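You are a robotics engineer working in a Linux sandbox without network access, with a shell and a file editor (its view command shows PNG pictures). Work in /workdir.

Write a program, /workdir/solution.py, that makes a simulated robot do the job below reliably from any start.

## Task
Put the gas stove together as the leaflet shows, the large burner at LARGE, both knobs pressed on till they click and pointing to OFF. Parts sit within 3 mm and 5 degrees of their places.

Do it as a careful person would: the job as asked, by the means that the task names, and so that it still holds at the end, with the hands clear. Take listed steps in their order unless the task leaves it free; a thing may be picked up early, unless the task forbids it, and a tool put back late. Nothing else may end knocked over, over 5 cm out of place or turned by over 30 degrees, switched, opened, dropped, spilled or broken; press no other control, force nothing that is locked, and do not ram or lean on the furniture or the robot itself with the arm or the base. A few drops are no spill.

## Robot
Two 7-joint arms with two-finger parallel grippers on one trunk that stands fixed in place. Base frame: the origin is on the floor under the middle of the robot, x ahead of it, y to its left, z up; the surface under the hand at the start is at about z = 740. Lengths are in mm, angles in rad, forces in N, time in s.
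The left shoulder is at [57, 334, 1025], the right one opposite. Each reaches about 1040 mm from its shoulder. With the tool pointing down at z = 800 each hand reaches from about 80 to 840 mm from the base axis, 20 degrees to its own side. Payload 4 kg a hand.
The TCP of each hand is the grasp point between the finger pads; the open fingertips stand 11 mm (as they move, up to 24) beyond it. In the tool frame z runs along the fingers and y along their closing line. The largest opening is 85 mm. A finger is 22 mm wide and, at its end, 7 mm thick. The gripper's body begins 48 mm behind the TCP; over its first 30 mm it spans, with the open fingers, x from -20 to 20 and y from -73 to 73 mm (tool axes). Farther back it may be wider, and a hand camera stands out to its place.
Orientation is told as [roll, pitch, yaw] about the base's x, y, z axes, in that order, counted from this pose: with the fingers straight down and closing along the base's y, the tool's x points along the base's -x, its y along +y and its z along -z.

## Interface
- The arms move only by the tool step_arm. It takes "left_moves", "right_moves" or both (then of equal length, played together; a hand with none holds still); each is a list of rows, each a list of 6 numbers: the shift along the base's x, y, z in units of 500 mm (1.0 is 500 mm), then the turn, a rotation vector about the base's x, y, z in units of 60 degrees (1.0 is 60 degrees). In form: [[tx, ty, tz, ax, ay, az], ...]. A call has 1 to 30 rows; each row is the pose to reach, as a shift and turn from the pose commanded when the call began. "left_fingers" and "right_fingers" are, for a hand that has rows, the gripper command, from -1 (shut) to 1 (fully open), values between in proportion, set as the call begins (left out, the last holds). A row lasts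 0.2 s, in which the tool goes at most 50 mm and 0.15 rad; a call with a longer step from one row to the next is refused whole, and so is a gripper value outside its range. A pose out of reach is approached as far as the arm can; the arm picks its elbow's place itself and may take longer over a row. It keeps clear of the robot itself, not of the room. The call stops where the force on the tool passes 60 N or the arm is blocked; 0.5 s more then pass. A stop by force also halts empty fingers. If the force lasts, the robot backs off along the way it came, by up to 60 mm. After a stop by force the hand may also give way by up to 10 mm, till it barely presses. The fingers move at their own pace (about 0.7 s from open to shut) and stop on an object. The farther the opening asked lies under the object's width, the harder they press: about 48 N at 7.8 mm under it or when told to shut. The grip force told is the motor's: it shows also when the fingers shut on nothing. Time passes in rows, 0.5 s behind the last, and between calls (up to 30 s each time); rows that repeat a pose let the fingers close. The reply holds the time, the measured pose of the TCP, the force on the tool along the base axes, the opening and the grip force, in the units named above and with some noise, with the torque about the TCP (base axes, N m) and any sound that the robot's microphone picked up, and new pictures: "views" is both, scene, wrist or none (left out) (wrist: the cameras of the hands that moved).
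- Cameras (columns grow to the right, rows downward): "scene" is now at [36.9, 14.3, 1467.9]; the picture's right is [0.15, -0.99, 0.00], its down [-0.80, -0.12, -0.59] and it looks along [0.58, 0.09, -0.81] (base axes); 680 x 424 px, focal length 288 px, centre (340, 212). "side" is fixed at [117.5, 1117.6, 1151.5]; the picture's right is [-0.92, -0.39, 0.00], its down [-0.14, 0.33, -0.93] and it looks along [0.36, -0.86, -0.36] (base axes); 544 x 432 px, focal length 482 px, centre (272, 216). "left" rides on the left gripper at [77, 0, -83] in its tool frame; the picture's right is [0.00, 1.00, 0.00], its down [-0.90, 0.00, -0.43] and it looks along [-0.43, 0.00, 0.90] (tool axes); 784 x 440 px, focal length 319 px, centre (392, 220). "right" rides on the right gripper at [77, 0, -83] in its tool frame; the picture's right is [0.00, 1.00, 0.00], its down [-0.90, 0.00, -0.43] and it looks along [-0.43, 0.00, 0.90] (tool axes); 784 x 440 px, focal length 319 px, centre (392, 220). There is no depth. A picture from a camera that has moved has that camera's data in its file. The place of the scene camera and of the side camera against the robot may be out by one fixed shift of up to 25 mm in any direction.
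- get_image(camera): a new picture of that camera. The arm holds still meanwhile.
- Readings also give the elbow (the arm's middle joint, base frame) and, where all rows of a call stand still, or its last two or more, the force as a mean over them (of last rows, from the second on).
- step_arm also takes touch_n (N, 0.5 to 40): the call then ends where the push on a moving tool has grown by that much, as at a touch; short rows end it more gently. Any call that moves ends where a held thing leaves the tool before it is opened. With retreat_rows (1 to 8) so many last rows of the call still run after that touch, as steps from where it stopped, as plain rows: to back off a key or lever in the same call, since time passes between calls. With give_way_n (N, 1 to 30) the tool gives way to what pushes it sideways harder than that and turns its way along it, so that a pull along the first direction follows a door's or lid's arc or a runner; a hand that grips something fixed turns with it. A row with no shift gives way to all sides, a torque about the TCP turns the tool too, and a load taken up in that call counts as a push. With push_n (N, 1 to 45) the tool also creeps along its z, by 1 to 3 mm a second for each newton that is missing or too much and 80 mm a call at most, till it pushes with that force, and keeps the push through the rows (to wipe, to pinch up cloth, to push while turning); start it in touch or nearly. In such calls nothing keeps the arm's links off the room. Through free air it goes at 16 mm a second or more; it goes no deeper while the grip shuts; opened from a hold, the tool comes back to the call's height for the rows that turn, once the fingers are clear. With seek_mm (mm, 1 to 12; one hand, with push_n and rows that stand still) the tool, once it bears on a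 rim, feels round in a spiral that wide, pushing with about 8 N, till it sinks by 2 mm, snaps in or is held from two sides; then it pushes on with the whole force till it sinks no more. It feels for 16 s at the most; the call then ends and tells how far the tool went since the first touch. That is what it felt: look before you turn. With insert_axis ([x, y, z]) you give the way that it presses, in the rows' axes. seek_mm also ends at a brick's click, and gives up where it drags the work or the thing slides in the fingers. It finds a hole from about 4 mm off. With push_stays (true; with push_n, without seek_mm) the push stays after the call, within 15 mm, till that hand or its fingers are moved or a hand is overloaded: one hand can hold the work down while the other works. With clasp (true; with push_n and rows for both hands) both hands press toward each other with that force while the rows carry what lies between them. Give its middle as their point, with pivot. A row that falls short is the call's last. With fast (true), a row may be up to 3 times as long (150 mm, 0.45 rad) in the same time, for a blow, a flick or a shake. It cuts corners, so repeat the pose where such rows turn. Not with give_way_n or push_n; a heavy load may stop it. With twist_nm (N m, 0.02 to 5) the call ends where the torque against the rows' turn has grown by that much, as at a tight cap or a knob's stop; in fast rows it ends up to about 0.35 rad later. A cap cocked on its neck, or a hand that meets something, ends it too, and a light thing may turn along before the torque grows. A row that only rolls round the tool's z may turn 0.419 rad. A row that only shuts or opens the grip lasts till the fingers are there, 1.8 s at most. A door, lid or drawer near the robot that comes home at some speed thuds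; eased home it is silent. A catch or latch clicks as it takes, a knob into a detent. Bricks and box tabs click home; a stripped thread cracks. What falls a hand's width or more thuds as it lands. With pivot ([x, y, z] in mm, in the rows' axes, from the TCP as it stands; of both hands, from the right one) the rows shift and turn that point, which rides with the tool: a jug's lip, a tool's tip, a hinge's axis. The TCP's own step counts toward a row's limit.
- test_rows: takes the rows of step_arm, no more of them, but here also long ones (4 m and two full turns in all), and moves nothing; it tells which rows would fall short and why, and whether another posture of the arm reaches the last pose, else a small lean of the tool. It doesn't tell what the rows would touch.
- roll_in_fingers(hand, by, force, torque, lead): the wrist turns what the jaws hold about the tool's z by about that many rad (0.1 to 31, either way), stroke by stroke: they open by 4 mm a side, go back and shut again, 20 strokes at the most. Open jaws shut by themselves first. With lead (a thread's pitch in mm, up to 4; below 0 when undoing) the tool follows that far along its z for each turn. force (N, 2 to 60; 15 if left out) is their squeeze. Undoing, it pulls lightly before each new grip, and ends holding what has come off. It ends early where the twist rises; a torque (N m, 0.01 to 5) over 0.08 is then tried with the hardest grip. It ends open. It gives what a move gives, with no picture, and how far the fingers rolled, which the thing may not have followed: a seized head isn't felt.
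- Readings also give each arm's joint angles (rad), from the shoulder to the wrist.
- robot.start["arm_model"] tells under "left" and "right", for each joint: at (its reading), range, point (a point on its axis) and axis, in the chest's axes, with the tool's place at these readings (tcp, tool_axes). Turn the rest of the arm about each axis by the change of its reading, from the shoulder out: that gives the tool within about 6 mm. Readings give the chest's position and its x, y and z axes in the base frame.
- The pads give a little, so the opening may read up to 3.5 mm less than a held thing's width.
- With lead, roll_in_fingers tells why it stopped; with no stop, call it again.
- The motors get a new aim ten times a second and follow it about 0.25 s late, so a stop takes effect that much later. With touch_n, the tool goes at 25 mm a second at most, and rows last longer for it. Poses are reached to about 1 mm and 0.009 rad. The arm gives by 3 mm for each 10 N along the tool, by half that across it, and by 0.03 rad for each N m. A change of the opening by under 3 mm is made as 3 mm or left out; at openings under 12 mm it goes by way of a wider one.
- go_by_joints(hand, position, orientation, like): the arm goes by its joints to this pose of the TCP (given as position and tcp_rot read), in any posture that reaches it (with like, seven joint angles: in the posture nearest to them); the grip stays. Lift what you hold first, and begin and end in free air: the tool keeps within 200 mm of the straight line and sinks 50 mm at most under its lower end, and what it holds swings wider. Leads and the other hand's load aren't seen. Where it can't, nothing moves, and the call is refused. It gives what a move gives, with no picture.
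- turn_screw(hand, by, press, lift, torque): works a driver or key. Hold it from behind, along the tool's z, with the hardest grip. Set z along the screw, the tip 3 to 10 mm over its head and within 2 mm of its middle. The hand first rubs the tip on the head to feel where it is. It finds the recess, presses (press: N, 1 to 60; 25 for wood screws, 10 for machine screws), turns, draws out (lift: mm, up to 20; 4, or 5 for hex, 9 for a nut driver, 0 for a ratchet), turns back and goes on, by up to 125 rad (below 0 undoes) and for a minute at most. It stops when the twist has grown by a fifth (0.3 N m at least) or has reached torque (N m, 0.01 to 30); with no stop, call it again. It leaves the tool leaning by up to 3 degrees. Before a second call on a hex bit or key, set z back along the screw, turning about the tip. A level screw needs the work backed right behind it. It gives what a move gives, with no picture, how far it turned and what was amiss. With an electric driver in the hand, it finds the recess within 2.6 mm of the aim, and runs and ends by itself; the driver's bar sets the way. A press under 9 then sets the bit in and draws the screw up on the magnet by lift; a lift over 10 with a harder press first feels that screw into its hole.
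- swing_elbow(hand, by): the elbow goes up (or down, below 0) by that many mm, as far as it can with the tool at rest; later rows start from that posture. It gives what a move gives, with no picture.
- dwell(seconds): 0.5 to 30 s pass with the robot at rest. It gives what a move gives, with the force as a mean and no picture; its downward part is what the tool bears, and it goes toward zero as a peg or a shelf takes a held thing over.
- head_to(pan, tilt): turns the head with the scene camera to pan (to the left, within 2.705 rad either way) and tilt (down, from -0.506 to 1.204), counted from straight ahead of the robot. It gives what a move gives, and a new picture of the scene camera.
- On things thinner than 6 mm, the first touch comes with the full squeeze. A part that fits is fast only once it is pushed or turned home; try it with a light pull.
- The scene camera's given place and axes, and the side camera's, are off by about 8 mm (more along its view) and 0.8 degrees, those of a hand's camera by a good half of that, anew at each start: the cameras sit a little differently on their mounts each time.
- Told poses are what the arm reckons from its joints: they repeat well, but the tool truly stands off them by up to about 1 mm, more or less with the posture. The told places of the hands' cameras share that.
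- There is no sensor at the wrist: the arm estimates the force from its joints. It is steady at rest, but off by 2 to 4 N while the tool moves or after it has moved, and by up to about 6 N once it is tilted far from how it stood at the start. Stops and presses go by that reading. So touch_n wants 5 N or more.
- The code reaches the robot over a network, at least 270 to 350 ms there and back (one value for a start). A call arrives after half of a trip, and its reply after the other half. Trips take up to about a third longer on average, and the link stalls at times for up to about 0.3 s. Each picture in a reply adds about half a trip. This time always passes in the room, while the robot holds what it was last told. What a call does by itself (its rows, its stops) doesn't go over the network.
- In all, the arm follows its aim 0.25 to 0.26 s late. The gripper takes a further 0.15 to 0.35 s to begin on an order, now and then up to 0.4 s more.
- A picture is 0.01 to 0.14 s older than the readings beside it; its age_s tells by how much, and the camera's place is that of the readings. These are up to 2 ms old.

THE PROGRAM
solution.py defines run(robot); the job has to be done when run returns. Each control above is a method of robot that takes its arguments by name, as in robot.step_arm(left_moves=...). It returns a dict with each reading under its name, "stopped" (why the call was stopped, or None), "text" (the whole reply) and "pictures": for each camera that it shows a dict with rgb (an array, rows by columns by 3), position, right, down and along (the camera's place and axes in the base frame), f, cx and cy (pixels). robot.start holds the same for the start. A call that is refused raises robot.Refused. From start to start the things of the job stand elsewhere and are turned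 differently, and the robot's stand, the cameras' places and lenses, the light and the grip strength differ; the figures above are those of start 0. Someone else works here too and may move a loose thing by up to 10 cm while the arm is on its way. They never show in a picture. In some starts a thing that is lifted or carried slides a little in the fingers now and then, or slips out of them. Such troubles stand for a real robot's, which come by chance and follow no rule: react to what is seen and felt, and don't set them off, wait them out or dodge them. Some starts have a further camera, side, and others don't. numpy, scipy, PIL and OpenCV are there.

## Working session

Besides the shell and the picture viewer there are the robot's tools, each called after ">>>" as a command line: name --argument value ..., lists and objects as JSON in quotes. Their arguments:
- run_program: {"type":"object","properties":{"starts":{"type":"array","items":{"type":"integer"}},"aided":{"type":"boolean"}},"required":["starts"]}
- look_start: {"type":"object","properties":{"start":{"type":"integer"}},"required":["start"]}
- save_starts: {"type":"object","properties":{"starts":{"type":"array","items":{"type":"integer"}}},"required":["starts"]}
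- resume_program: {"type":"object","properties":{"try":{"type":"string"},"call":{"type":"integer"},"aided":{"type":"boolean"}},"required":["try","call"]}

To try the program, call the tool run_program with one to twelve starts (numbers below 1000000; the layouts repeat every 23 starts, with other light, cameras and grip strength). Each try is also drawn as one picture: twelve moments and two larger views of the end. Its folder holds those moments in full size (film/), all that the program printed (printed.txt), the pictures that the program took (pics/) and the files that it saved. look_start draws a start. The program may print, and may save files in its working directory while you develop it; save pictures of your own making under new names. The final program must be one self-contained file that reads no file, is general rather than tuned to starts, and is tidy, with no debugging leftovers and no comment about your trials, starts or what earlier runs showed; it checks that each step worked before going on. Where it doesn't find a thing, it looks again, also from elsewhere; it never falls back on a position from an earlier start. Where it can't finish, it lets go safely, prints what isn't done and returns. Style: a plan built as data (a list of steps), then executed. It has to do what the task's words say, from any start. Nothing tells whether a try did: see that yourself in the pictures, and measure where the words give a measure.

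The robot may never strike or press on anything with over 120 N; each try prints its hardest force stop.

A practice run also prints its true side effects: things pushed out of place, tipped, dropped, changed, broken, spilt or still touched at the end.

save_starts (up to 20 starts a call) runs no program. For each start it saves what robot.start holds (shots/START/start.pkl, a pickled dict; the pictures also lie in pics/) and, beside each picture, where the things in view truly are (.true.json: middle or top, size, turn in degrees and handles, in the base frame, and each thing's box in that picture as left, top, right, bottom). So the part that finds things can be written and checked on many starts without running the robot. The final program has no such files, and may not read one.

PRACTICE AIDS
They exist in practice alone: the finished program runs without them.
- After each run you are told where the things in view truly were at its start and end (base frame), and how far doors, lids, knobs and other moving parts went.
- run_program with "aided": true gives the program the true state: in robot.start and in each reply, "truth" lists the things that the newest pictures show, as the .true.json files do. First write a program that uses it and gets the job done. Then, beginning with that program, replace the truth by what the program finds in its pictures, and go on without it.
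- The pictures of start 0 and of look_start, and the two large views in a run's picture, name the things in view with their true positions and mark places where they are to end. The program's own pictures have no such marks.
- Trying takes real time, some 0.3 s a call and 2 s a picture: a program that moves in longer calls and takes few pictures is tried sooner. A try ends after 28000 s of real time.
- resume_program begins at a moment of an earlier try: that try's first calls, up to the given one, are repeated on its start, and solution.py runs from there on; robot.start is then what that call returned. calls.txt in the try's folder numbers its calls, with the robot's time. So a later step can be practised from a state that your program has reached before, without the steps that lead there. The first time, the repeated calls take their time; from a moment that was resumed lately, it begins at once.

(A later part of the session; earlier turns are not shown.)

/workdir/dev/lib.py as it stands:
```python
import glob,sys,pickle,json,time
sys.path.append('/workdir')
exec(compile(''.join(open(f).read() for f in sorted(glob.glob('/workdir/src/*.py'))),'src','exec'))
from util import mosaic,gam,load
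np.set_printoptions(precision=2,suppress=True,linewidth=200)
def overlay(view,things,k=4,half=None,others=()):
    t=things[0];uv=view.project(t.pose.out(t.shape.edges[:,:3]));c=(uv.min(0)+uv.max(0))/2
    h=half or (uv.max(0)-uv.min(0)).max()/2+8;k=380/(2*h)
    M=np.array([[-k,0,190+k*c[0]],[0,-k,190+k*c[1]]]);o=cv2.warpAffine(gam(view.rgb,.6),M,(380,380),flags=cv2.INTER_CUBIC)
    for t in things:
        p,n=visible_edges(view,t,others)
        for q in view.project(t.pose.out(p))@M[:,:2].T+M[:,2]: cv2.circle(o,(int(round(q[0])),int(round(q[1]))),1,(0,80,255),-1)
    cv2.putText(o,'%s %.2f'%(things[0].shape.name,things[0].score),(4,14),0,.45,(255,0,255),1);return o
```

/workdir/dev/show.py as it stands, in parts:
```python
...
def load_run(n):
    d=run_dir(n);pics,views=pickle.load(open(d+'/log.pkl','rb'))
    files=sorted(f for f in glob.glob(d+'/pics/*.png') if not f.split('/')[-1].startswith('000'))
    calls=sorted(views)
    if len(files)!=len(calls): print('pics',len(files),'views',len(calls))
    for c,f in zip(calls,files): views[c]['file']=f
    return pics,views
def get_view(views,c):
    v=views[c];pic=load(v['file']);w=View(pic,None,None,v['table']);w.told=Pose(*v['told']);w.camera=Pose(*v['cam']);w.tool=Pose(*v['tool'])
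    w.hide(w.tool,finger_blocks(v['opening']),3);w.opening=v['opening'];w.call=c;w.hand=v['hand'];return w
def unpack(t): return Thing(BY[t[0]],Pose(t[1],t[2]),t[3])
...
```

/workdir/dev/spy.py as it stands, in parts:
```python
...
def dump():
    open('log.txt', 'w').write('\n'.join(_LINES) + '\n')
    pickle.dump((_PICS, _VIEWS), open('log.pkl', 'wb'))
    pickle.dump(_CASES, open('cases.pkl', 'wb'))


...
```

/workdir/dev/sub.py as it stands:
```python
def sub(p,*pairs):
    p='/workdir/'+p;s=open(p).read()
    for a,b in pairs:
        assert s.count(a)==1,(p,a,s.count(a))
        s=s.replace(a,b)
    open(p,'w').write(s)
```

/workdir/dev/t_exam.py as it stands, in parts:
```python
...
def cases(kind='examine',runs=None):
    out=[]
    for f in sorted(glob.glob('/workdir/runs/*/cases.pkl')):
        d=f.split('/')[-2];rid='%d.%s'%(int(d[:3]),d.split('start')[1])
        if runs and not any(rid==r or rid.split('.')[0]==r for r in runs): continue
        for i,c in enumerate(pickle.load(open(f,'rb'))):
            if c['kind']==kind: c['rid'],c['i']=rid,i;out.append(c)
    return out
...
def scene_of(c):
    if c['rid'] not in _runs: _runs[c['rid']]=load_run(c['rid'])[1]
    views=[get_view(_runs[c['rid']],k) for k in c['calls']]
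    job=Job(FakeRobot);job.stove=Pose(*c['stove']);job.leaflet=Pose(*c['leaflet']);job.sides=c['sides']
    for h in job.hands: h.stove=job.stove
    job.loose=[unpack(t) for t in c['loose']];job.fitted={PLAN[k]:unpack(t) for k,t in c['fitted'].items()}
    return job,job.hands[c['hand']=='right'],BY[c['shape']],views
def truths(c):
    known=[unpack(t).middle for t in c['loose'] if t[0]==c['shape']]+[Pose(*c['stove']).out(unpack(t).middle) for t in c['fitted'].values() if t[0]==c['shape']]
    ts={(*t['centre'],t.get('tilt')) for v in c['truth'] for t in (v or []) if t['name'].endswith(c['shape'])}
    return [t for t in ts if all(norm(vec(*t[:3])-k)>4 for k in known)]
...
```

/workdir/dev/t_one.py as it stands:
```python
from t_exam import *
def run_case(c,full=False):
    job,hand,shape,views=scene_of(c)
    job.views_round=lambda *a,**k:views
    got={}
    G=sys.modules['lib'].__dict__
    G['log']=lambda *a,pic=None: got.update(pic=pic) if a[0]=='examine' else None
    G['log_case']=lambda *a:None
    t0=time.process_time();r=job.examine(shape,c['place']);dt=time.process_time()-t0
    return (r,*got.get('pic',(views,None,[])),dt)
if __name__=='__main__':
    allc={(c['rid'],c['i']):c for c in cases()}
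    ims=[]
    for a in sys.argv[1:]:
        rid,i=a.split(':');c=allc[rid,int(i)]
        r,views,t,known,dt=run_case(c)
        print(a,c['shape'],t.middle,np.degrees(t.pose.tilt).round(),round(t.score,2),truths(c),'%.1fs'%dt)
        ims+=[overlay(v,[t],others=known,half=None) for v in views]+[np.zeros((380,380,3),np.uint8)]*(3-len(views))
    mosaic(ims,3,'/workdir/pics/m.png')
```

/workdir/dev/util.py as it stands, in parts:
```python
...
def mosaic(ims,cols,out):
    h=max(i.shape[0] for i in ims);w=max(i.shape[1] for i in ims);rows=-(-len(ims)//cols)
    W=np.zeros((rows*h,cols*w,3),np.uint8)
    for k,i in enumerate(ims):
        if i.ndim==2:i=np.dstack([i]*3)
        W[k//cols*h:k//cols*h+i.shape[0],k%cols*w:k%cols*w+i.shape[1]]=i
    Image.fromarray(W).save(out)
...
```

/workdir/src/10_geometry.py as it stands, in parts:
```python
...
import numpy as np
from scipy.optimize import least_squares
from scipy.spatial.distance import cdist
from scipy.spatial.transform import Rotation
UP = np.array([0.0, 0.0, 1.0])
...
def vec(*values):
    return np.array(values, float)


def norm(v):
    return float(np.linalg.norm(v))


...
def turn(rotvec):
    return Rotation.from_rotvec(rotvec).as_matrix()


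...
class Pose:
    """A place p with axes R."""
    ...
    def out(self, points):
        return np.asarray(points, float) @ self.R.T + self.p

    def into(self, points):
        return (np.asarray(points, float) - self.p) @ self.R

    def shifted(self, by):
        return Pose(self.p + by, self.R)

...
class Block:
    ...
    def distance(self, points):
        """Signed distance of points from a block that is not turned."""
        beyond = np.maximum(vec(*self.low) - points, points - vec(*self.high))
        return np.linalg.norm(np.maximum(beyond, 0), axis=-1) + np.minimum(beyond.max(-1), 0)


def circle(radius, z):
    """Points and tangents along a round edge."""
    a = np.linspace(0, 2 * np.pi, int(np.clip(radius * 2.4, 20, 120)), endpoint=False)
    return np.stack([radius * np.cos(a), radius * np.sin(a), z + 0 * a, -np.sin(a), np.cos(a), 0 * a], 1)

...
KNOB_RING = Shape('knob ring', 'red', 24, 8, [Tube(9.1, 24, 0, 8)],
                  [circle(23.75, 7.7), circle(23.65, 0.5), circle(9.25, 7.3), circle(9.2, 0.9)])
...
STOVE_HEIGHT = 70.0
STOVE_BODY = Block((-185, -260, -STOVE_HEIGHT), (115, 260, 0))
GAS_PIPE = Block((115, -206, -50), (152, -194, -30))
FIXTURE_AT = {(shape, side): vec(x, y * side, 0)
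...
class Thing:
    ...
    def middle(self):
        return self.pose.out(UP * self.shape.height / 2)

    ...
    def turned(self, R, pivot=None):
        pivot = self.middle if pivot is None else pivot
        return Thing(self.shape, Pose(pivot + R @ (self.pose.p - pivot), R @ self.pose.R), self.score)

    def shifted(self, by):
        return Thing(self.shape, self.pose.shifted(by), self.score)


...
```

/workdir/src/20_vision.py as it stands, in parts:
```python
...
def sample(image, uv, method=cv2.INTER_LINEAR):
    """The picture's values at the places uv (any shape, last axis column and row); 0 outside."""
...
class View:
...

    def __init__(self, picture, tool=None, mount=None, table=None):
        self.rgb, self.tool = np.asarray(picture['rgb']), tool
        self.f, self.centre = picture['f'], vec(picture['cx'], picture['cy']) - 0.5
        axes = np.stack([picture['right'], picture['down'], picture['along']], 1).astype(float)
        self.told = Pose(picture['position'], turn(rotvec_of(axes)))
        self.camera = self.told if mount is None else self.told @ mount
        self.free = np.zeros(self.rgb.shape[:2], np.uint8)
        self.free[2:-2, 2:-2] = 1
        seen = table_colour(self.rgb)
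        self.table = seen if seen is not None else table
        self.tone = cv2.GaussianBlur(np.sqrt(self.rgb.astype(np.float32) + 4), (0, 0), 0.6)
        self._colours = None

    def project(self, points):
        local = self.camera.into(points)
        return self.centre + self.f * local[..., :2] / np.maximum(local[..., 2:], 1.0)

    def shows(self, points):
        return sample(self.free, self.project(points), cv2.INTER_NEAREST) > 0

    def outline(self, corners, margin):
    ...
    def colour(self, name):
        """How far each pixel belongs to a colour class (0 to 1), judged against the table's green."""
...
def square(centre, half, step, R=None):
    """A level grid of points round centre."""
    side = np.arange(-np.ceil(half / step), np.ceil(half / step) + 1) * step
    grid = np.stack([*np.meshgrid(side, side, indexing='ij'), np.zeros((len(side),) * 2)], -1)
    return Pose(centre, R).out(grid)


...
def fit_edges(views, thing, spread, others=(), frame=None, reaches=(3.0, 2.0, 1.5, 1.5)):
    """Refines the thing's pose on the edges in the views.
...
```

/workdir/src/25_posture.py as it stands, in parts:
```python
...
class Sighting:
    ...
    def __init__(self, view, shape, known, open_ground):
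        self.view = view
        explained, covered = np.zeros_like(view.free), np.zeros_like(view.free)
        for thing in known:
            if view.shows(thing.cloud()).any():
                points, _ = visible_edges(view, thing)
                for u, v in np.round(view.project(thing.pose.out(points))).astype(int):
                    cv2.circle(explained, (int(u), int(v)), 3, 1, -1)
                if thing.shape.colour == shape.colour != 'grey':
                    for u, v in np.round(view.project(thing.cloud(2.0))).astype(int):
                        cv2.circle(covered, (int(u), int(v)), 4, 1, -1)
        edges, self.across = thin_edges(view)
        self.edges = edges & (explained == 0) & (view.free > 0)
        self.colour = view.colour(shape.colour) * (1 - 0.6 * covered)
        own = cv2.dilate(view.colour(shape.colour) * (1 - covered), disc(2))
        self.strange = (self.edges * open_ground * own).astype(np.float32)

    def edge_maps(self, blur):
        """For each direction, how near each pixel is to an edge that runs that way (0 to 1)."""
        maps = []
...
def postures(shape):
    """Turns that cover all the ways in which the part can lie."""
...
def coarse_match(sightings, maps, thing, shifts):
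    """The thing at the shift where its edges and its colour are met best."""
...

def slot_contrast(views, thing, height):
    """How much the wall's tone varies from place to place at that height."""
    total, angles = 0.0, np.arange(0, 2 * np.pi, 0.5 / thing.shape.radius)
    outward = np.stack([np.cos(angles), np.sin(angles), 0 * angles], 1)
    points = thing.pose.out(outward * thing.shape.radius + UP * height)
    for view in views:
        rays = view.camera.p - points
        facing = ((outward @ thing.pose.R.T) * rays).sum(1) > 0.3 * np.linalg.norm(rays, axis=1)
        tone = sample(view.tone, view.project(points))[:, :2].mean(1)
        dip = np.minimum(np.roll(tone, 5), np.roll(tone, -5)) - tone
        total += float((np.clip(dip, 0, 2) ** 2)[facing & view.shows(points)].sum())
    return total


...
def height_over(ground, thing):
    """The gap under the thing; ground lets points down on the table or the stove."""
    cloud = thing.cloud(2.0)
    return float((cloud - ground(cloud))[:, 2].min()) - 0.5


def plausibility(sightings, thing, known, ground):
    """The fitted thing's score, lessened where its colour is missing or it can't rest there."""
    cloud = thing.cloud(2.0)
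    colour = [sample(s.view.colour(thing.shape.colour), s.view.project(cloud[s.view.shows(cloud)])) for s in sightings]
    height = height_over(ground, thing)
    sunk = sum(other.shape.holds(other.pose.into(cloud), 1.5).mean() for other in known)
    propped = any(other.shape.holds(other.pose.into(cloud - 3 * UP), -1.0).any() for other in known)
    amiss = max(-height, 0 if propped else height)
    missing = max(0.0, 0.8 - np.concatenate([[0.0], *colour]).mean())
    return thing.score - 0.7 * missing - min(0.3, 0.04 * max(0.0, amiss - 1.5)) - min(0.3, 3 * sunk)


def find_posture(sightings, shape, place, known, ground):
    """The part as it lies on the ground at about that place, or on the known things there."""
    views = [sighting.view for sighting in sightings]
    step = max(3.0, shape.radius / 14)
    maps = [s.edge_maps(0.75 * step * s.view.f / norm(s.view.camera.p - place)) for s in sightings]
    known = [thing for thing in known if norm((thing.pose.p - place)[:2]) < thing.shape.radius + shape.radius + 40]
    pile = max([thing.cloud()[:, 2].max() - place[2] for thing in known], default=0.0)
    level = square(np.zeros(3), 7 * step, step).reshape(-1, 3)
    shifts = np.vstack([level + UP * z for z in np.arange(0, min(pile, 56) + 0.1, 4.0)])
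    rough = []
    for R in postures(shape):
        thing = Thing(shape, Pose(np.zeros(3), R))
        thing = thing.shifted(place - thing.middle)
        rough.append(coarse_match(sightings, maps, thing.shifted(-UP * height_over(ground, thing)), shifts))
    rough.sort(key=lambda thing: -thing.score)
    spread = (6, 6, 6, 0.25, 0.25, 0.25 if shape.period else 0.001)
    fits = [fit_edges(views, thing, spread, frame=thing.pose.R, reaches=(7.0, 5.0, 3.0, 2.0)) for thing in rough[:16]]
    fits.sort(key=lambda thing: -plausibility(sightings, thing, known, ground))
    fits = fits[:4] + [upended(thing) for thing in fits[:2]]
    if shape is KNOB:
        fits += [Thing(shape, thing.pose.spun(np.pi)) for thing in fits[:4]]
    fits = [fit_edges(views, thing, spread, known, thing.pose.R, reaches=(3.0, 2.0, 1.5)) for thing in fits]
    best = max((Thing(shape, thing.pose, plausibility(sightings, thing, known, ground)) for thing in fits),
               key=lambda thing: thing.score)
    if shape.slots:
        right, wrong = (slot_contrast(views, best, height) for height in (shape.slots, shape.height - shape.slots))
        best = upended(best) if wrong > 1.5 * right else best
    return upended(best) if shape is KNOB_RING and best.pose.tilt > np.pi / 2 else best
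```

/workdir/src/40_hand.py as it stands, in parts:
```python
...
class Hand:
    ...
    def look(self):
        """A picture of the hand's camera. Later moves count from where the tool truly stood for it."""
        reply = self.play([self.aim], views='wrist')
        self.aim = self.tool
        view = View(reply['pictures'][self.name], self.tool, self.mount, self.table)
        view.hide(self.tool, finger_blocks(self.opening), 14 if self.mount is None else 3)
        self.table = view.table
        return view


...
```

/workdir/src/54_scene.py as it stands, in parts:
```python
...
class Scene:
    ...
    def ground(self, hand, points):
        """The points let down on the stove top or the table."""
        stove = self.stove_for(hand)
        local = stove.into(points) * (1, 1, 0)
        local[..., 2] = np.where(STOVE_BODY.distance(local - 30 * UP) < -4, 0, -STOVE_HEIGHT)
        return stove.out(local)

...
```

View /workdir/pics/m.png

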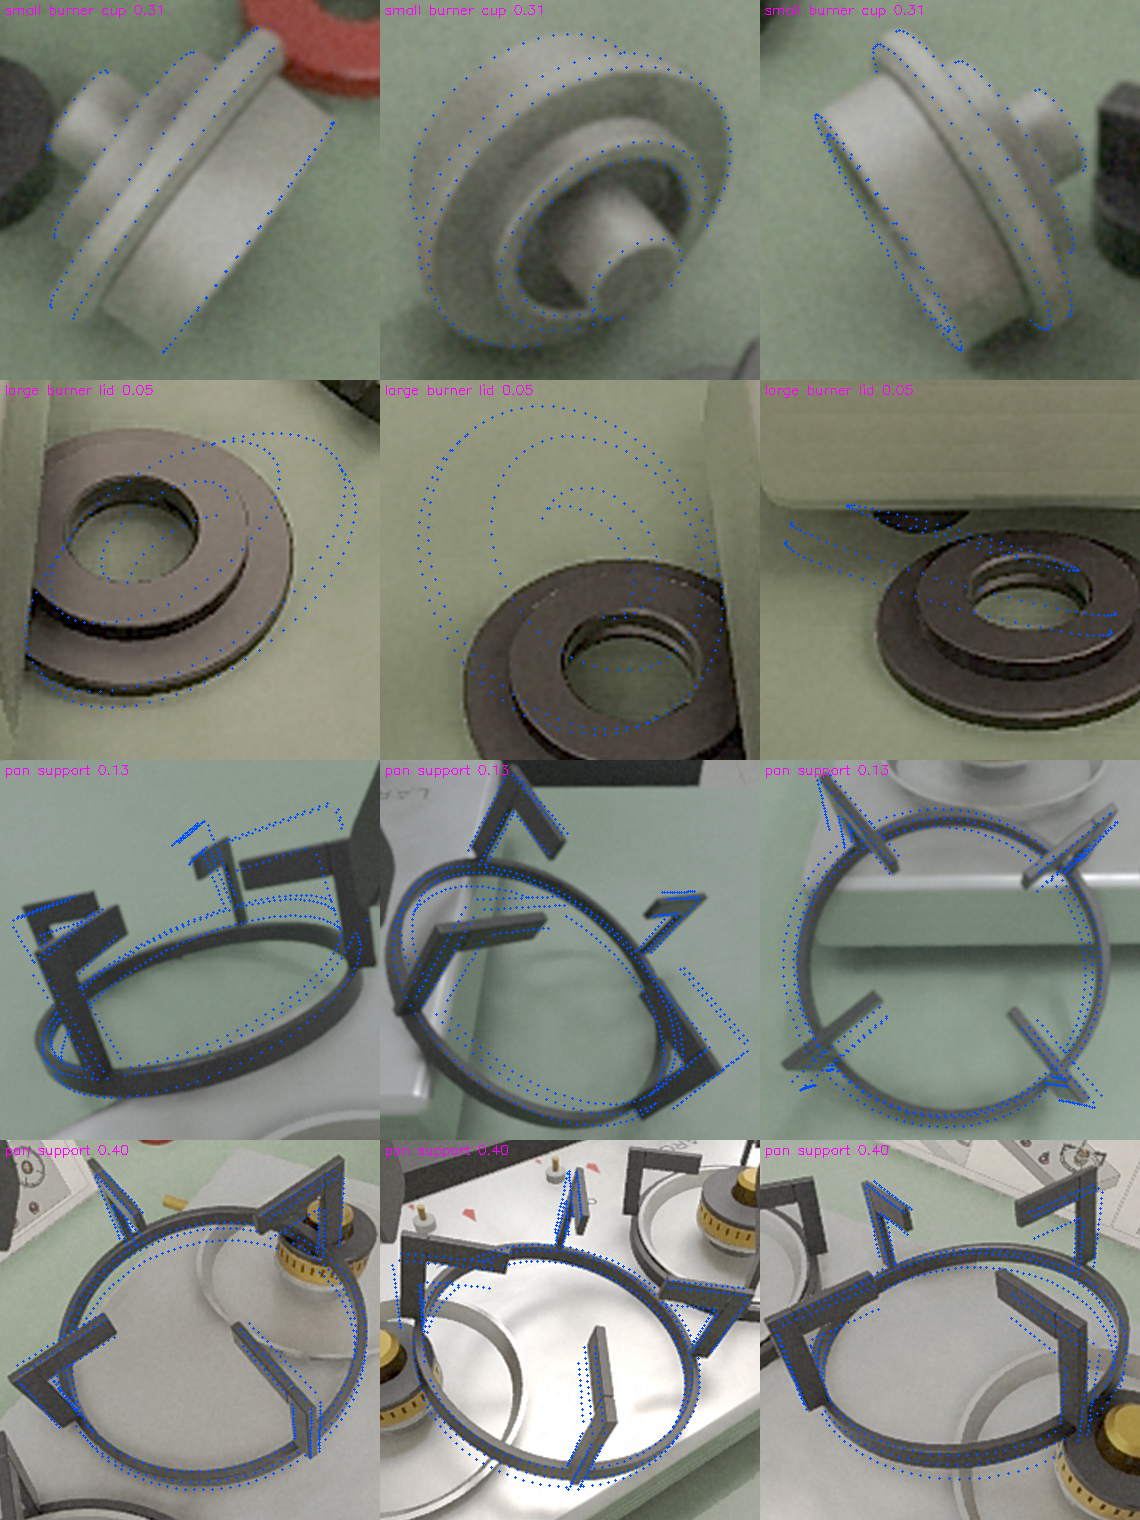

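```bash
cd /workdir; cat > /tmp/a.py <<'E'
import sys; sys.path.insert(0,'/workdir/dev')
from t_one import *
allc={(c['rid'],c['i']):c for c in cases()}
for a in '17.19:5 17.19:3 17.19:4 17.19:8 17.19:9 17.19:16 17.19:26 17.8:5 17.8:10 17.8:17 17.8:19 17.19:1 17.13:5 15.10:4'.split():
    rid,i=a.split(':');c=allc[rid,int(i)]
    r,views,t,known,dt=run_case(c)
    f=fit_edges(views,t,(.1,.1,.1,.001,.001,.001),known,reaches=(1.5,))
    cloud=t.cloud(2.0)
    col=[sample(v.colour(t.shape.colour),v.project(cloud[v.shows(cloud)])).mean() for v in views]
    gr=[sample(v.colour('green'),v.project(cloud[v.shows(cloud)])).mean() for v in views]
    job,hand,shape,_=scene_of(c)
    print(a,t.middle,np.degrees(t.pose.tilt).round(),'%.2f edge %.2f'%(t.score,f.score),'col',np.array(col),'green',np.array(gr),'h %.1f'%height_over(partial(job.ground,hand),t))
E
python3 /tmp/a.py
```

```text
17.19:5 [ 660.73 -513.3   767.3 ] 71.0 0.31 edge 0.76 col [0.74 0.33 0.65] green [0.26 0.4  0.29] h -0.3
17.19:3 [472.65 -72.1  844.55] 131.0 0.21 edge 0.20 col [0.92 0.99 0.95] green [0. 0. 0.] h 12.4
17.19:4 [ 538.62 -116.57  836.83] 138.0 0.27 edge 0.28 col [1. 1. 1.] green [0. 0. 0.] h 6.8
17.19:8 [ 543.61 -111.07  838.36] 59.0 0.28 edge 0.30 col [1.   1.   0.98] green [0.   0.   0.02] h -0.1
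17.19:9 [480.34 -78.3  840.53] 143.0 0.21 edge 0.20 col [0.9  0.96 0.96] green [0. 0. 0.] h 11.6
17.19:16 [ 700.29 -519.57  763.25] 124.0 -0.21 edge 0.28 col [0.07 0.29 0.09] green [0.53 0.46 0.4 ] h -1.1
17.19:26 [519.69 231.45 835.43] 123.0 0.20 edge 0.21 col [1.   0.99 1.  ] green [0. 0. 0.] h 1.2
17.8:5 [487.95  83.46 833.54] 169.0 0.01 edge 0.31 col [0.96 1.   0.95] green [0. 0. 0.] h 4.9
17.8:10 [496.16 131.38 841.45] 77.0 0.16 edge 0.16 col [1. 1. 1.] green [0. 0. 0.] h 3.2
17.8:17 [ 515.82 -344.49  757.65] 143.0 0.57 edge 0.63 col [0.63 0.7  0.81] green [0.19 0.08 0.08] h -0.7
17.8:19 [ 508.44 -343.89  757.  ] 142.0 0.61 edge 0.76 col [0.63 0.65 0.51] green [0.27 0.19 0.4 ] h -1.2
17.19:1 [493.05 296.25 826.36] 0.0 0.88 edge 0.87 col [0.97 0.96 0.98] green [0.01 0.01 0.01] h -1.0
17.13:5 [ 481.09 -190.01  826.53] 1.0 0.74 edge 0.74 col [0.95 0.97 0.86] green [0.01 0.01 0.09] h -0.8
15.10:4 [ 523.85 -205.55  826.9 ] 1.0 0.78 edge 0.78 col [0.93 0.94 0.81] green [0.01 0.03 0.12] h -0.7
```

```bash
cd /workdir; grep -n "large burner lid" runs/017_start17/log.txt | head -3; awk '/===== the large burner lid/{f=1} f' runs/017_start17/log.txt | cut -c1-210 | grep -v "travel\|  seen" | head -90
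```

```text
36:[42 93s]   seen large burner lid [691.83 599.02 739.63] 0 0.88 0.87 []
189:[258 587s] ===== the large burner lid at LARGE
190:[259 587s] transfer left large burner lid cost 0.3 [692.17 598.6  761.4 ] [-0.    0.    1.31] -> [0.   0.   1.31]
[258 587s] ===== the large burner lid at LARGE
[259 587s] transfer left large burner lid cost 0.3 [692.17 598.6  761.4 ] [-0.    0.    1.31] -> [0.   0.   1.31]
[261 594s] before grasp [-0.17  1.39 -0.63] -0.00 0.90
[264 600s] grip -1.00 [0.   0.21 0.73] [-0.7 -0.8  1.5]
[266 606s] INJECTED DROP 16 22 [564.8 336.9 909. ] 
[269 611s] TROUBLE the large burner lid slipped out of the fingers
[271 615s] ===== the large burner lid at LARGE
[282 644s] examine large burner lid [530.54 325.22 739.64] [530.01 334.26 745.18] tilt 179.52 0.89
[283 644s] transfer left large burner lid cost 48.3 [530.01 334.28 760.19] [ 0.   -0.5   4.65] -> None
[285 658s] before grasp [ 0.55  0.02 -0.06] -0.00 0.82
[288 664s] grip -1.40 [0.84 0.78 1.08] [-2.7  0.9  1.6]
[289 665s]    > step_arm stopped in row 3 (left hand): the held thing left the tool; the commanded pose is now the measured one
[289 665s] TROUBLE the large burner lid slipped out of the fingers
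[291 670s] ===== the large burner lid at LARGE
[296 686s]    truth [(536.0, 332.0, 745.0, 180)]
[303 705s] examine large burner lid [534.66 325.16 739.64] [535.02 331.97 745.16] tilt 179.61 0.84
[303 705s]    truth [(536.0, 332.0, 745.0, 180)]
[304 705s] transfer left large burner lid cost 53.7 [535.02 331.99 760.19] [ 0.   -0.5   4.47] -> None
[307 721s] before grasp [ 0.27 -0.03 -0.13] -0.00 0.82
[307 721s] TROUBLE something now lies close by the large burner lid
[307 721s] ===== the large burner lid at LARGE
[308 721s] transfer left large burner lid cost 48.8 [535.37 330.56 760.02] [-0.   -0.4   4.77] -> None
[310 728s] before grasp [-0.09 -0.05  0.01] -0.00 0.74
[313 734s] grip -2.50 [-0.18  0.26  0.37] [-0.6  0.3 -0.1]
[315 738s] held level [0.06 0.14 0.91] 0.72 free [-0.62  0.11  1.84] [-0.06 -0.88  0.01] 0.73
[316 738s] put down [368.86 509.32 761.03] [ 0.   -0.39  4.13] lean 3.14
[318 745s]    > step_arm stopped in row 8 (left hand): touch
[318 745s] down [-0.06 -0.32 10.27] [-1.4  0.5 -1.1] 67.50
[320 749s] ===== the large burner lid at LARGE
[321 749s] transfer left large burner lid cost 35.3 [371.13 512.49 760.22] [ 0.   -0.7   4.13] -> None
[323 755s] before grasp [-0.55 -0.93  0.05] 0.00 0.67
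[325 760s]    > step_arm stopped in row 3 (left hand): touch
[326 762s] TROUBLE the fingers did not get hold of the large burner lid
[326 762s] ===== the large burner lid at LARGE
[338 794s] examine large burner lid [357.07 517.24 739.64] [368.85 509.24 745.08] tilt 179.65 0.80
[339 794s] transfer left large burner lid cost 35.6 [371.53 509.08 760.16] [ 0.   -0.7   3.08] -> None
[342 808s] before grasp [-0.51  0.14  0.12] 0.00 0.79
[344 813s]    > step_arm stopped in row 3 (left hand): touch
[345 814s] TROUBLE the fingers did not get hold of the large burner lid
[345 814s] ===== the large burner lid at LARGE
[356 841s] examine large burner lid [368.28 545.38 739.64] [368.11 550.28 772.79] tilt 111.20 0.29
[364 865s] examine large burner lid [316.28 509.38 739.64] [334.97 528.76 766.16] tilt 138.18 0.20
[371 885s] examine large burner lid [376.28 485.38 739.64] [368.94 509.09 745.21] tilt 179.82 0.81
[372 885s] transfer left large burner lid cost 35.4 [369.79 506.54 760.16] [-0.   -0.7   1.89] -> None
[374 895s] before grasp [-0.22  0.87  0.01] 0.00 0.84
[376 900s]    > step_arm stopped in row 3 (left hand): touch
[377 902s] TROUBLE the fingers did not get hold of the large burner lid
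[377 902s] ===== the large burner lid at LARGE
[388 930s] examine large burner lid [372.72 501.97 739.64] [368.84 509.22 745.4 ] tilt 179.57 0.83
[389 930s] transfer left large burner lid cost 35.6 [371.53 509.1  760.16] [ 0.  -0.7  3.1] -> None
[392 944s] before grasp [-0.41  0.26  0.05] -0.00 0.86
[394 947s]    > step_arm stopped in row 3 (left hand): touch
[395 949s] TROUBLE the fingers did not get hold of the large burner lid
[395 949s] ===== the large burner lid at LARGE
[407 980s] examine large burner lid [356.41 501.45 739.64] [368.96 509.39 745.12] tilt 179.29 0.85
[408 980s] transfer left large burner lid cost 35.5 [371.53 508.59 760.16] [ 0.   -0.7   2.84] -> None
[411 992s] before grasp [-0.73  0.13  0.12] 0.00 0.93
[414 1000s] grip -11.90 [1.94 1.17 5.96] [ 1.2  3.  14.8]
[416 1004s] TROUBLE the fingers did not get hold of the large burner lid
[416 1004s] ===== the large burner lid at LARGE
[420 1015s]    truth [(369.0, 510.0, 745.0, 180)]
[427 1034s] examine large burner lid [360.13 501.51 739.64] [368.66 509.95 745.24] tilt 179.45 0.85
[427 1034s]    truth [(369.0, 510.0, 745.0, 180)]
[428 1034s] transfer left large burner lid cost 35.4 [369.76 507.48 760.16] [ 0.   -0.7   1.99] -> None
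[430 1044s] before grasp [-0.05  0.8  -0.02] 0.00 0.78
[430 1044s] TROUBLE something now lies close by the large burner lid
[430 1044s] ===== the large burner lid at LARGE
[431 1044s] transfer left large burner lid cost 59.0 [366.37 509.42 759.58] [-0.   -0.3   3.67] -> None
[433 1053s] before grasp [ 0.02  0.49 -0.03] 0.00 0.20
[433 1053s] TROUBLE the large burner lid is not where it was seen
[433 1053s] ===== the large burner lid at LARGE
[438 1066s]    truth [(372.0, 517.0, 745.0, 180)]
[445 1086s] examine large burner lid [376.59 514.75 739.64] [371.54 516.98 745.53] tilt 179.32 0.87
[445 1086s]    truth [(372.0, 517.0, 745.0, 180)]
[446 1086s] transfer left large burner lid cost 53.0 [369.12 517.87 759.43] [ 0.   -0.3   2.79] -> None
[449 1100s] before grasp [-0.    0.36 -0.02] 0.00 0.61
[452 1111s] grip -5.60 [ 2.6  -0.06  5.2 ] [ 0.8 -1.1  9.8]
[454 1115s] TROUBLE the fingers did not get hold of the large burner lid
[454 1115s] ===== the large burner lid at LARGE
```

```bash
cd /workdir; ls runs/017_start17 runs/017_start17/film; sed -n '322,327p;411,416p' runs/017_start17/calls.txt | cut -c1-330; python3 dev/show.py 17.17 320 455 "before grasp"
```

```text
runs/017_start17:
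calls.txt
cases.pkl
film
film.png
log.pkl
log.txt
pics
printed.txt
solution.py

runs/017_start17/film:
00_0s.png
01_44s.png
02_87s.png
03_126s.png
04_184s.png
05_255s.png
06_394s.png
07_545s.png
08_714s.png
09_836s.png
10_979s.png
11_1123s.png
322 754.2 s step_arm
323 755.2 s step_arm
324 758.4 s step_arm
325 759.9 s step_arm
326 761.7 s step_arm
327 766.7 s step_arm
411 992.2 s step_arm
412 995.3 s step_arm
413 996.9 s step_arm
414 999.8 s step_arm
415 1002.4 s step_arm
416 1004.0 s step_arm
8
```

View /workdir/pics/m.png

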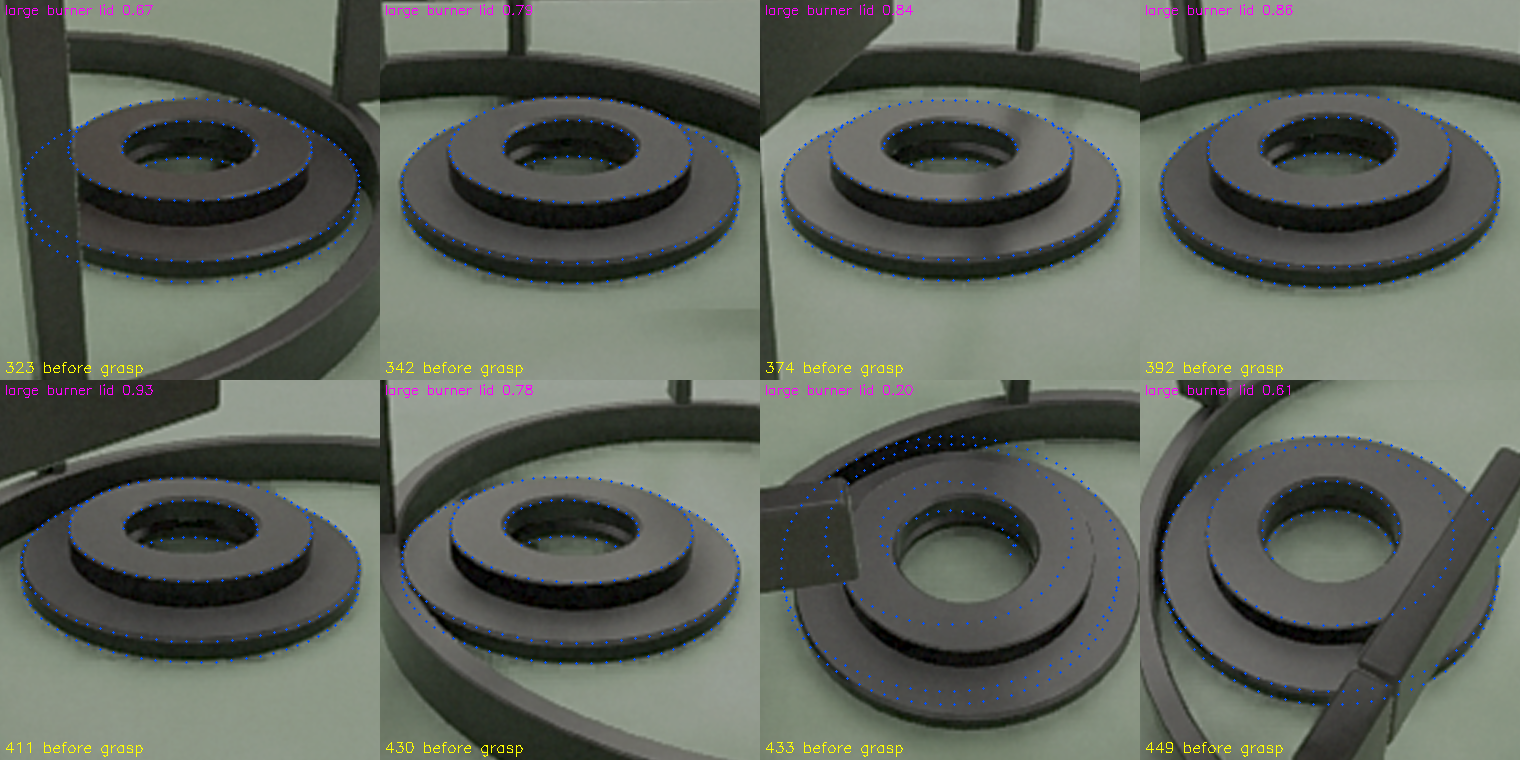

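```bash
cd /workdir; grep -n "pan support" runs/017_start17/log.txt | cut -c1-200 | head -30; cat runs/017_start17/printed.txt | head -30
```

```text
32:[40 88s]   seen pan support [532.41 362.87 739.64] 86 0.91 0.92 []
44:[47 104s]   seen pan support [ 529.08 -378.45  739.82] 17 0.84 0.92 []
305:[430 1044s]   seen pan support [406.55 530.63 739.66] 76 0.85 0.67 []
At the drip tray at SMALL: the drip tray slipped out of the fingers.
At the large burner cup at LARGE: the large burner cup slipped out of the fingers.
At the centre burner at LARGE: the centre burner slipped out of the fingers.
At the large burner lid at LARGE: the large burner lid slipped out of the fingers.
At the large burner lid at LARGE: the large burner lid slipped out of the fingers.
At the large burner lid at LARGE: something now lies close by the large burner lid.
At the large burner lid at LARGE: the fingers did not get hold of the large burner lid.
At the large burner lid at LARGE: the fingers did not get hold of the large burner lid.
At the large burner lid at LARGE: the fingers did not get hold of the large burner lid.
At the large burner lid at LARGE: the fingers did not get hold of the large burner lid.
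At the large burner lid at LARGE: the fingers did not get hold of the large burner lid.
At the large burner lid at LARGE: something now lies close by the large burner lid.
At the large burner lid at LARGE: the large burner lid is not where it was seen.
At the large burner lid at LARGE: the fingers did not get hold of the large burner lid.
Stopped: too many attempts: the large burner lid at LARGE.
Not done: the large burner lid at LARGE, the small burner lid at SMALL, the pan support at LARGE, the pan support at SMALL, the knob ring at LARGE, the knob ring at SMALL, the knob at LARGE, the knob at SMALL.
```

```bash
cd /workdir; cat > dev/raw.py <<'E'
from show import *
pics,views=load_run(sys.argv[1]);want=[int(a) for a in sys.argv[2:]]
ims=[]
for c in want:
    k=min(views,key=lambda x:abs(x-c));im=cv2.resize(get_view(views,k).rgb[::-1,::-1].copy(),(520,292));cv2.putText(im,str(k),(4,20),0,.6,(255,255,0),2);ims.append(im)
mosaic(ims,3,'/workdir/pics/m.png')
E
python3 dev/raw.py 17.17 40 200 261 274 276 285 296 307 315; sed -n 150,215p runs/017_start17/log.txt | grep -v "guide\|check\|held" | cut -c1-200
```

```text
[201 463s] before grasp [-0.16 -0.02 -0.23] 0.00 0.97
[204 469s] grip -0.30 [-0.86 -0.08 -0.24] [0.8 0.  2.1]
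[205 470s] travel left [([527., 183., 907.])] [0.   0.14 0.78]
[209 480s] down [ 0.38  0.1  -0.47] [0.5 0.7 2.6] 25.70
[212 486s] ===== the centre burner at SMALL
[212 486s] travel left [([ 400.,  490., 1020.])] [0.  0.  1.2]
[214 490s] transfer right centre burner cost 0.3 [ 722.76 -429.2   778.72] [ 0.   -0.   -1.31] -> [ 0.    0.   -1.31]
[214 490s] travel right [([ 723., -429.,  839.])] [ 0.   -0.   -1.31]
[216 494s] before grasp [ 0.61 -0.45 -0.24] 0.00 0.96
[219 501s] grip -0.30 [ 0.33 -0.05  0.12] [0.4 0.1 2.2]
[220 502s] travel right [([ 495., -191.,  908.])] [ 0.    0.   -1.31]
[224 512s] down [ 0.4  -0.26 -0.8 ] [-0.7  0.9  3.8] 25.40
[227 517s] ===== the large flame ring at LARGE
[228 517s] transfer right large flame ring cost 0.3 [ 445.41 -568.46  761.19] [ 0.   -0.   -1.31] -> [ 0.    0.   -1.31]
[228 517s] travel right [([ 445., -568.,  821.])] [ 0.   -0.   -1.31]
[230 523s] before grasp [ 0.15 -0.37 -0.17] 0.00 0.95
[233 529s] grip -1.70 [0.44 0.33 0.29] [ 1.  -0.2  1.3]
[234 530s] travel right [([ 446., -569.,  908.]), ([495.,  77., 908.])] [ 0.    0.   -1.31]
[239 545s] down [ 0.67  0.9  -0.25] [ 0.4 -1.4  5. ] 65.50
[242 551s] ===== the small flame ring at SMALL
[242 551s] travel right [([ 400., -490., 1020.])] [ 0.   0.  -1.2]
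[244 556s] transfer left small flame ring cost 0.3 [476.81 541.58 763.95] [0.   0.   1.31] -> [0.   0.   1.31]
[244 556s] travel left [([477., 542., 824.])] [0.   0.   1.31]
[246 560s] before grasp [ 0.68  0.25 -0.29] 0.00 0.90
[249 566s] grip -0.20 [-0.09 -0.03 -0.06] [-0.6  0.2  1.3]
[250 567s] travel left [([477., 542., 911.]), ([495., -77., 911.])] [0.   0.   1.31]
[255 582s] down [ 0.82 -0.06 -0.41] [0.3 0.7 3.6] 55.40
[258 587s] ===== the large burner lid at LARGE
[259 587s] transfer left large burner lid cost 0.3 [692.17 598.6  761.4 ] [-0.    0.    1.31] -> [0.   0.   1.31]
[259 587s] travel left [([692., 599., 821.])] [-0.    0.    1.31]
[261 594s] before grasp [-0.17  1.39 -0.63] -0.00 0.90
[264 600s] grip -1.00 [0.   0.21 0.73] [-0.7 -0.8  1.5]
[266 606s] INJECTED DROP 16 22 [564.8 336.9 909. ] 
[269 611s] TROUBLE the large burner lid slipped out of the fingers
[271 615s] ===== the large burner lid at LARGE
[271 615s] travel left [([ 471.,  214., 1027.])] [0.   0.05 0.52]
[273 619s] travel left [([ 566.,  214., 1027.])] [0.   0.05 2.62]
[275 624s] travel left [([512., 292., 858.])] [ 0.   -0.2   1.05]
[277 631s] travel left [([550., 358., 858.])] [ 0.   -0.2   4.19]
[280 639s] travel left [([563., 306., 858.])] [ 0.   -0.2   2.62]
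[282 644s] examine large burner lid [530.54 325.22 739.64] [530.01 334.26 745.18] tilt 179.52 0.89
[283 644s] transfer left large burner lid cost 48.3 [530.01 334.28 760.19] [ 0.   -0.5   4.65] -> None
[283 644s] travel left [([532., 363., 813.])] [ 0.   -0.5   4.65]
[285 658s] before grasp [ 0.55  0.02 -0.06] -0.00 0.82
[288 664s] grip -1.40 [0.84 0.78 1.08] [-2.7  0.9  1.6]
[289 665s] TROUBLE the large burner lid slipped out of the fingers
[291 670s] ===== the large burner lid at LARGE
[291 670s] travel left [([484., 306., 957.])] [0.   0.05 0.52]
[294 680s] travel left [([578., 306., 957.])] [0.   0.05 2.62]
[296 686s]    truth [(536.0, 332.0, 745.0, 180)]
[296 686s] travel left [([516., 292., 858.])] [ 0.   -0.2   1.05]
[298 691s] travel left [([554., 358., 858.])] [ 0.   -0.2   4.19]
[301 700s] travel left [([554., 292., 858.])] [ 0.   -0.2   2.09]
```

View /workdir/pics/m.png

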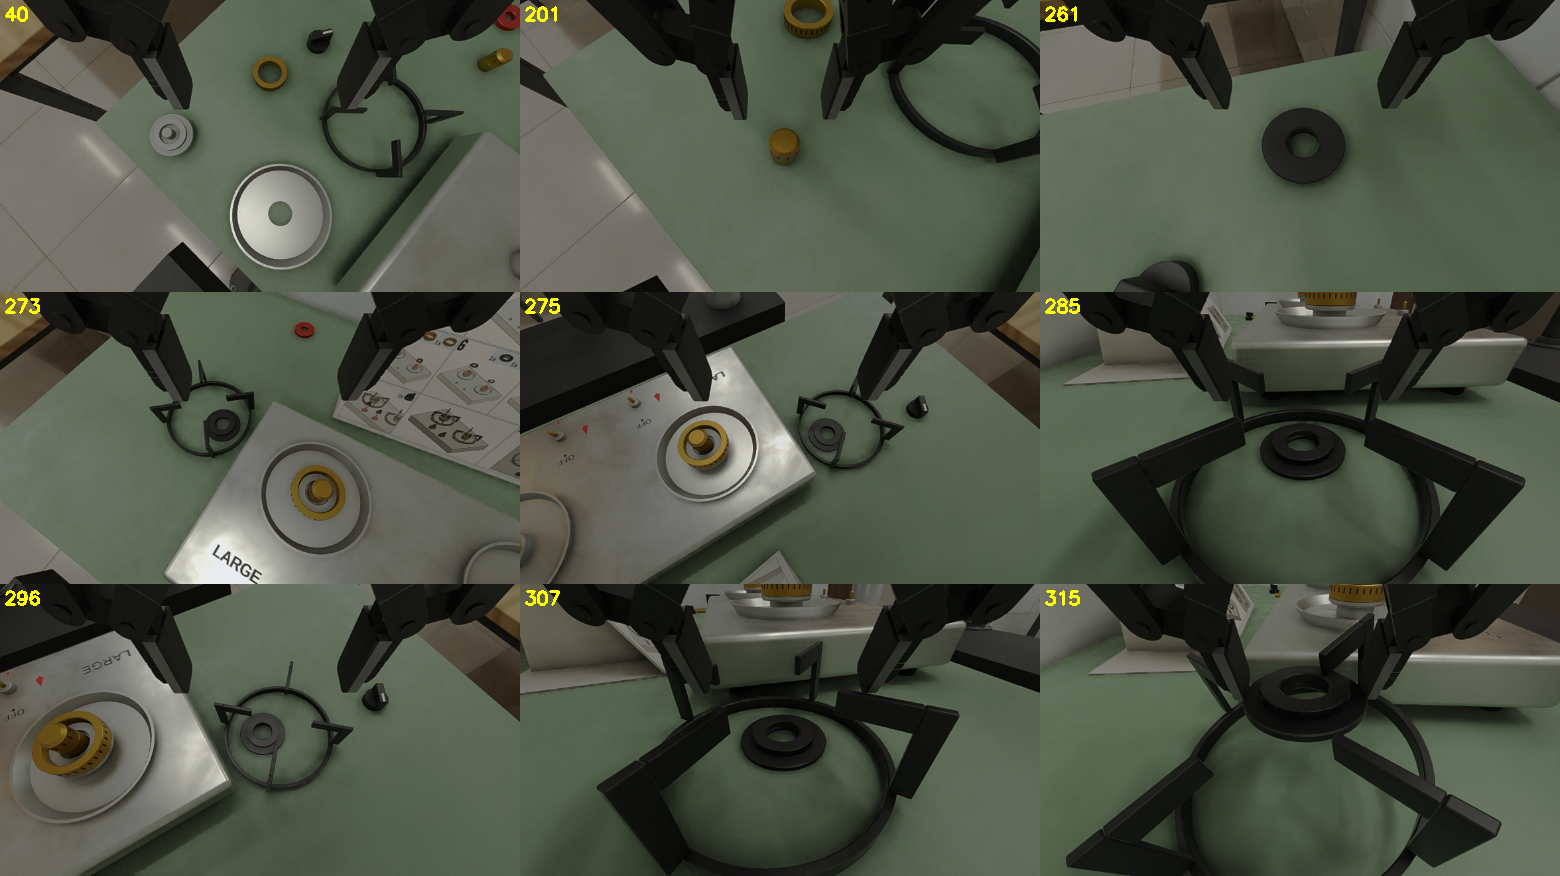

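```bash
cd /workdir; cp -r src backup/src_017; cat > /tmp/e.py <<'E'
import sys; sys.path.insert(0,'/workdir/dev')
from sub import sub
sub('src/10_geometry.py',
("from scipy.optimize import least_squares\n","from scipy.ndimage import map_coordinates\nfrom scipy.optimize import least_squares\n"),
("""        return np.linalg.norm(np.maximum(beyond, 0), axis=-1) + np.minimum(beyond.max(-1), 0)
""","""        return np.linalg.norm(np.maximum(beyond, 0), axis=-1) + np.minimum(beyond.max(-1), 0)

    def hides(self, points, eye):
        \"\"\"Which points a block that is not turned hides from the eye.\"\"\"
        first, second = ((vec(*corner) - points) / (eye - points + 1e-9) for corner in (self.low, self.high))
        return np.maximum(np.minimum(first, second).max(-1), 0) < np.maximum(first, second).min(-1)
"""),
("""GAS_PIPE = Block""","""STOVE_SHELL = Block((-183, -258, -55), (113, 258, -4))     # the body without its feet and rounded edges
GAS_PIPE = Block"""))
sub('src/20_vision.py',
("""    def __init__(self, picture, tool=None, mount=None, table=None):
        self.rgb, self.tool = np.asarray(picture['rgb']), tool
""","""    def __init__(self, picture, tool=None, mount=None, table=None, stove=None):
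        self.rgb, self.tool, self.stove = np.asarray(picture['rgb']), tool, stove
"""),
("""        return sample(self.free, self.project(points), cv2.INTER_NEAREST) > 0
""","""        shown = sample(self.free, self.project(points), cv2.INTER_NEAREST) > 0
        if self.stove is not None:
            shown &= ~STOVE_SHELL.hides(self.stove.into(points), self.stove.into(self.camera.p))
        return shown
"""))
sub('src/40_hand.py',("self.tool, self.mount, self.table)","self.tool, self.mount, self.table, self.stove)"))
sub('dev/show.py',("w.opening=v['opening'];","w.stove=Pose(*v['stove']) if v.get('stove') else None;w.opening=v['opening'];"))
sub('src/25_posture.py',
("""        self.strange = (self.edges * open_ground * own).astype(np.float32)
""","""        self.strange = (self.edges * open_ground * own).astype(np.float32)
        foreign = (view.colour(shape.colour) < 0.5) & (view.free > 0)
        self.astray = cv2.distanceTransform(foreign.astype(np.uint8), cv2.DIST_L2, 5)      # pixels from its colour
"""),
("""def slot_contrast(""",'''def fit_colour(sightings, thing):
    """The thing moved till it lies within the patches of its colour."""
    cloud = thing.shape.cloud(7.0)
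    shown = [cloud[sighting.view.shows(thing.pose.out(cloud))] for sighting in sightings]

    def moved(x):
        return thing.turned(turn(x[3:] / thing.shape.radius)).shifted(x[:3])

    def misfit(x):
        pose = moved(x).pose
        return np.concatenate([x / 10] + [map_coordinates(s.astray, s.view.project(pose.out(points)).T[::-1], order=1)
                                          for s, points in zip(sightings, shown)])

    return moved(least_squares(misfit, np.zeros(6), loss='cauchy', f_scale=4.0, max_nfev=25).x)


def slot_contrast('''),
("""    cloud = thing.cloud(2.0)
    return float((cloud - ground(cloud))[:, 2].min()) - 0.5
""","""    cloud = thing.cloud(2.0)
    gaps = (cloud - ground(cloud))[:, 2]
    return float(np.where(gaps < STOVE_SHELL.low[2], gaps + STOVE_HEIGHT, gaps).min()) - 0.5
"""),
("""    missing = max(0.0, 0.8 - np.concatenate([[0.0], *colour]).mean())
    return thing.score - 0.7 * missing - min(0.3, 0.04 * max(0.0, amiss - 1.5)) - min(0.3, 3 * sunk)
""","""    missing = max(0.0, 0.7 - np.concatenate([[0.0], *colour]).mean())
    return thing.score - 0.8 * missing - min(0.25, 0.04 * max(0.0, amiss - 1.5)) - min(0.15, 3 * sunk)
"""),
("""    level = square(np.zeros(3), 7 * step, step).reshape(-1, 3)
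    shifts = np.vstack([level + UP * z for z in np.arange(0, min(pile, 56) + 0.1, 4.0)])
    rough = []
    for R in postures(shape):
        thing = Thing(shape, Pose(np.zeros(3), R))
        thing = thing.shifted(place - thing.middle)
        rough.append(coarse_match(sightings, maps, thing.shifted(-UP * height_over(ground, thing)), shifts))
    rough.sort(key=lambda thing: -thing.score)
    spread = (6, 6, 6, 0.25, 0.25, 0.25 if shape.period else 0.001)
    fits = [fit_edges(views, thing, spread, frame=thing.pose.R, reaches=(7.0, 5.0, 3.0, 2.0)) for thing in rough[:16]]
""","""    level, rough = square(np.zeros(3), 7 * step, step).reshape(-1, 3), []
    for R in postures(shape):
        thing = Thing(shape, Pose(np.zeros(3), R))
        thing = thing.shifted(place - vec(*thing.middle[:2], thing.cloud(2.0)[:, 2].min() - 0.5))
        heights = {*np.arange(0, min(pile, 56) + 0.1, 4.0), -round(height_over(ground, thing))}
        rough.append(coarse_match(sightings, maps, thing, np.vstack([level + UP * z for z in heights])))
    rough.sort(key=lambda thing: -thing.score)
    spread = (6, 6, 6, 0.25, 0.25, 0.25 if shape.period else 0.001)
    fits = [fit_edges(views, thing, spread, frame=thing.pose.R, reaches=(7.0, 5.0, 3.0, 2.0)) for thing in rough[:16]]
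    fits += [fit_edges(views, fit_colour(sightings, thing), spread, frame=thing.pose.R) for thing in rough[:8]]
"""))
E
python3 /tmp/e.py; python3 dev/t_one.py 17.19:5 17.13:15 17.11:13 17.8:33
```

```text
17.19:5 small burner cup [ 660.73 -513.3   767.3 ] 71.0 0.52 [(660.0, -513.0, 767.0, 71)] 4.9s
17.13:15 large burner lid [531.29 327.98 745.36] 179.0 0.89 [(532.0, 328.0, 745.0, 180)] 6.7s
17.11:13 pan support [511.8  335.14 811.87] 33.0 0.77 [(512.0, 335.0, 812.0, 33)] 43.6s
17.8:33 pan support [527.48 -89.92 862.47] 15.0 0.91 [(527.0, -90.0, 863.0, 15)] 48.3s
```

```bash
cd /workdir; cat > dev/t_bench.py <<'E'
from t_one import *
import multiprocessing as mp
def job(c):
    ts=[t for t in truths(c) if norm((vec(*t[:3])-c['place'])[:2])<BY[c['shape']].radius+25]
    r,views,t,known,dt=run_case(c)
    if t is None: return c['rid'],c['i'],c['shape'],'noviews',0,0,0,dt
    every=truths(c)
    err=min([(norm(vec(*u[:3])-t.middle),abs(np.degrees(t.pose.tilt)-u[3]) if t.shape is not KNOB_RING else 0) for u in every],default=(-1,-1))
    return c['rid'],c['i'],c['shape'],'pos' if ts else 'neg' if c['truth'][0] and len(c['truth'][0])<16 else '?',round(t.score,2),round(err[0],1),round(err[1]),round(dt)
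if __name__=='__main__':
    seen=Counter();todo=[]
    for c in cases(runs=sys.argv[1:] or None):
        ts=[t for t in truths(c) if norm((vec(*t[:3])-c['place'])[:2])<BY[c['shape']].radius+25]
        key=(c['rid'],c['shape'],tuple(ts))
        seen[key]+=1
        if seen[key]<=(2 if ts else 4 if c['shape']=='pan support' else 12): todo.append(c)
    print(len(todo),flush=True)
    with mp.Pool(2) as p: res=p.map(job,todo,chunksize=3)
    pickle.dump(res,open('/tmp/bench.pkl','wb'))
    good=[r for r in res if 0<=r[5]<3 and r[6]<5]
    print('right pose:',len(good),'lowest scores',sorted(r[4] for r in good)[:8])
    for r in res:
        if r not in good and (r[3]=='pos' or r[4]>0.3): print(r)
E
(OMP_NUM_THREADS=1 OPENBLAS_NUM_THREADS=1 python3 dev/t_bench.py > /tmp/bench.txt 2>&1 &) ; sleep 5; cat /tmp/bench.txt
```

```text
127
```

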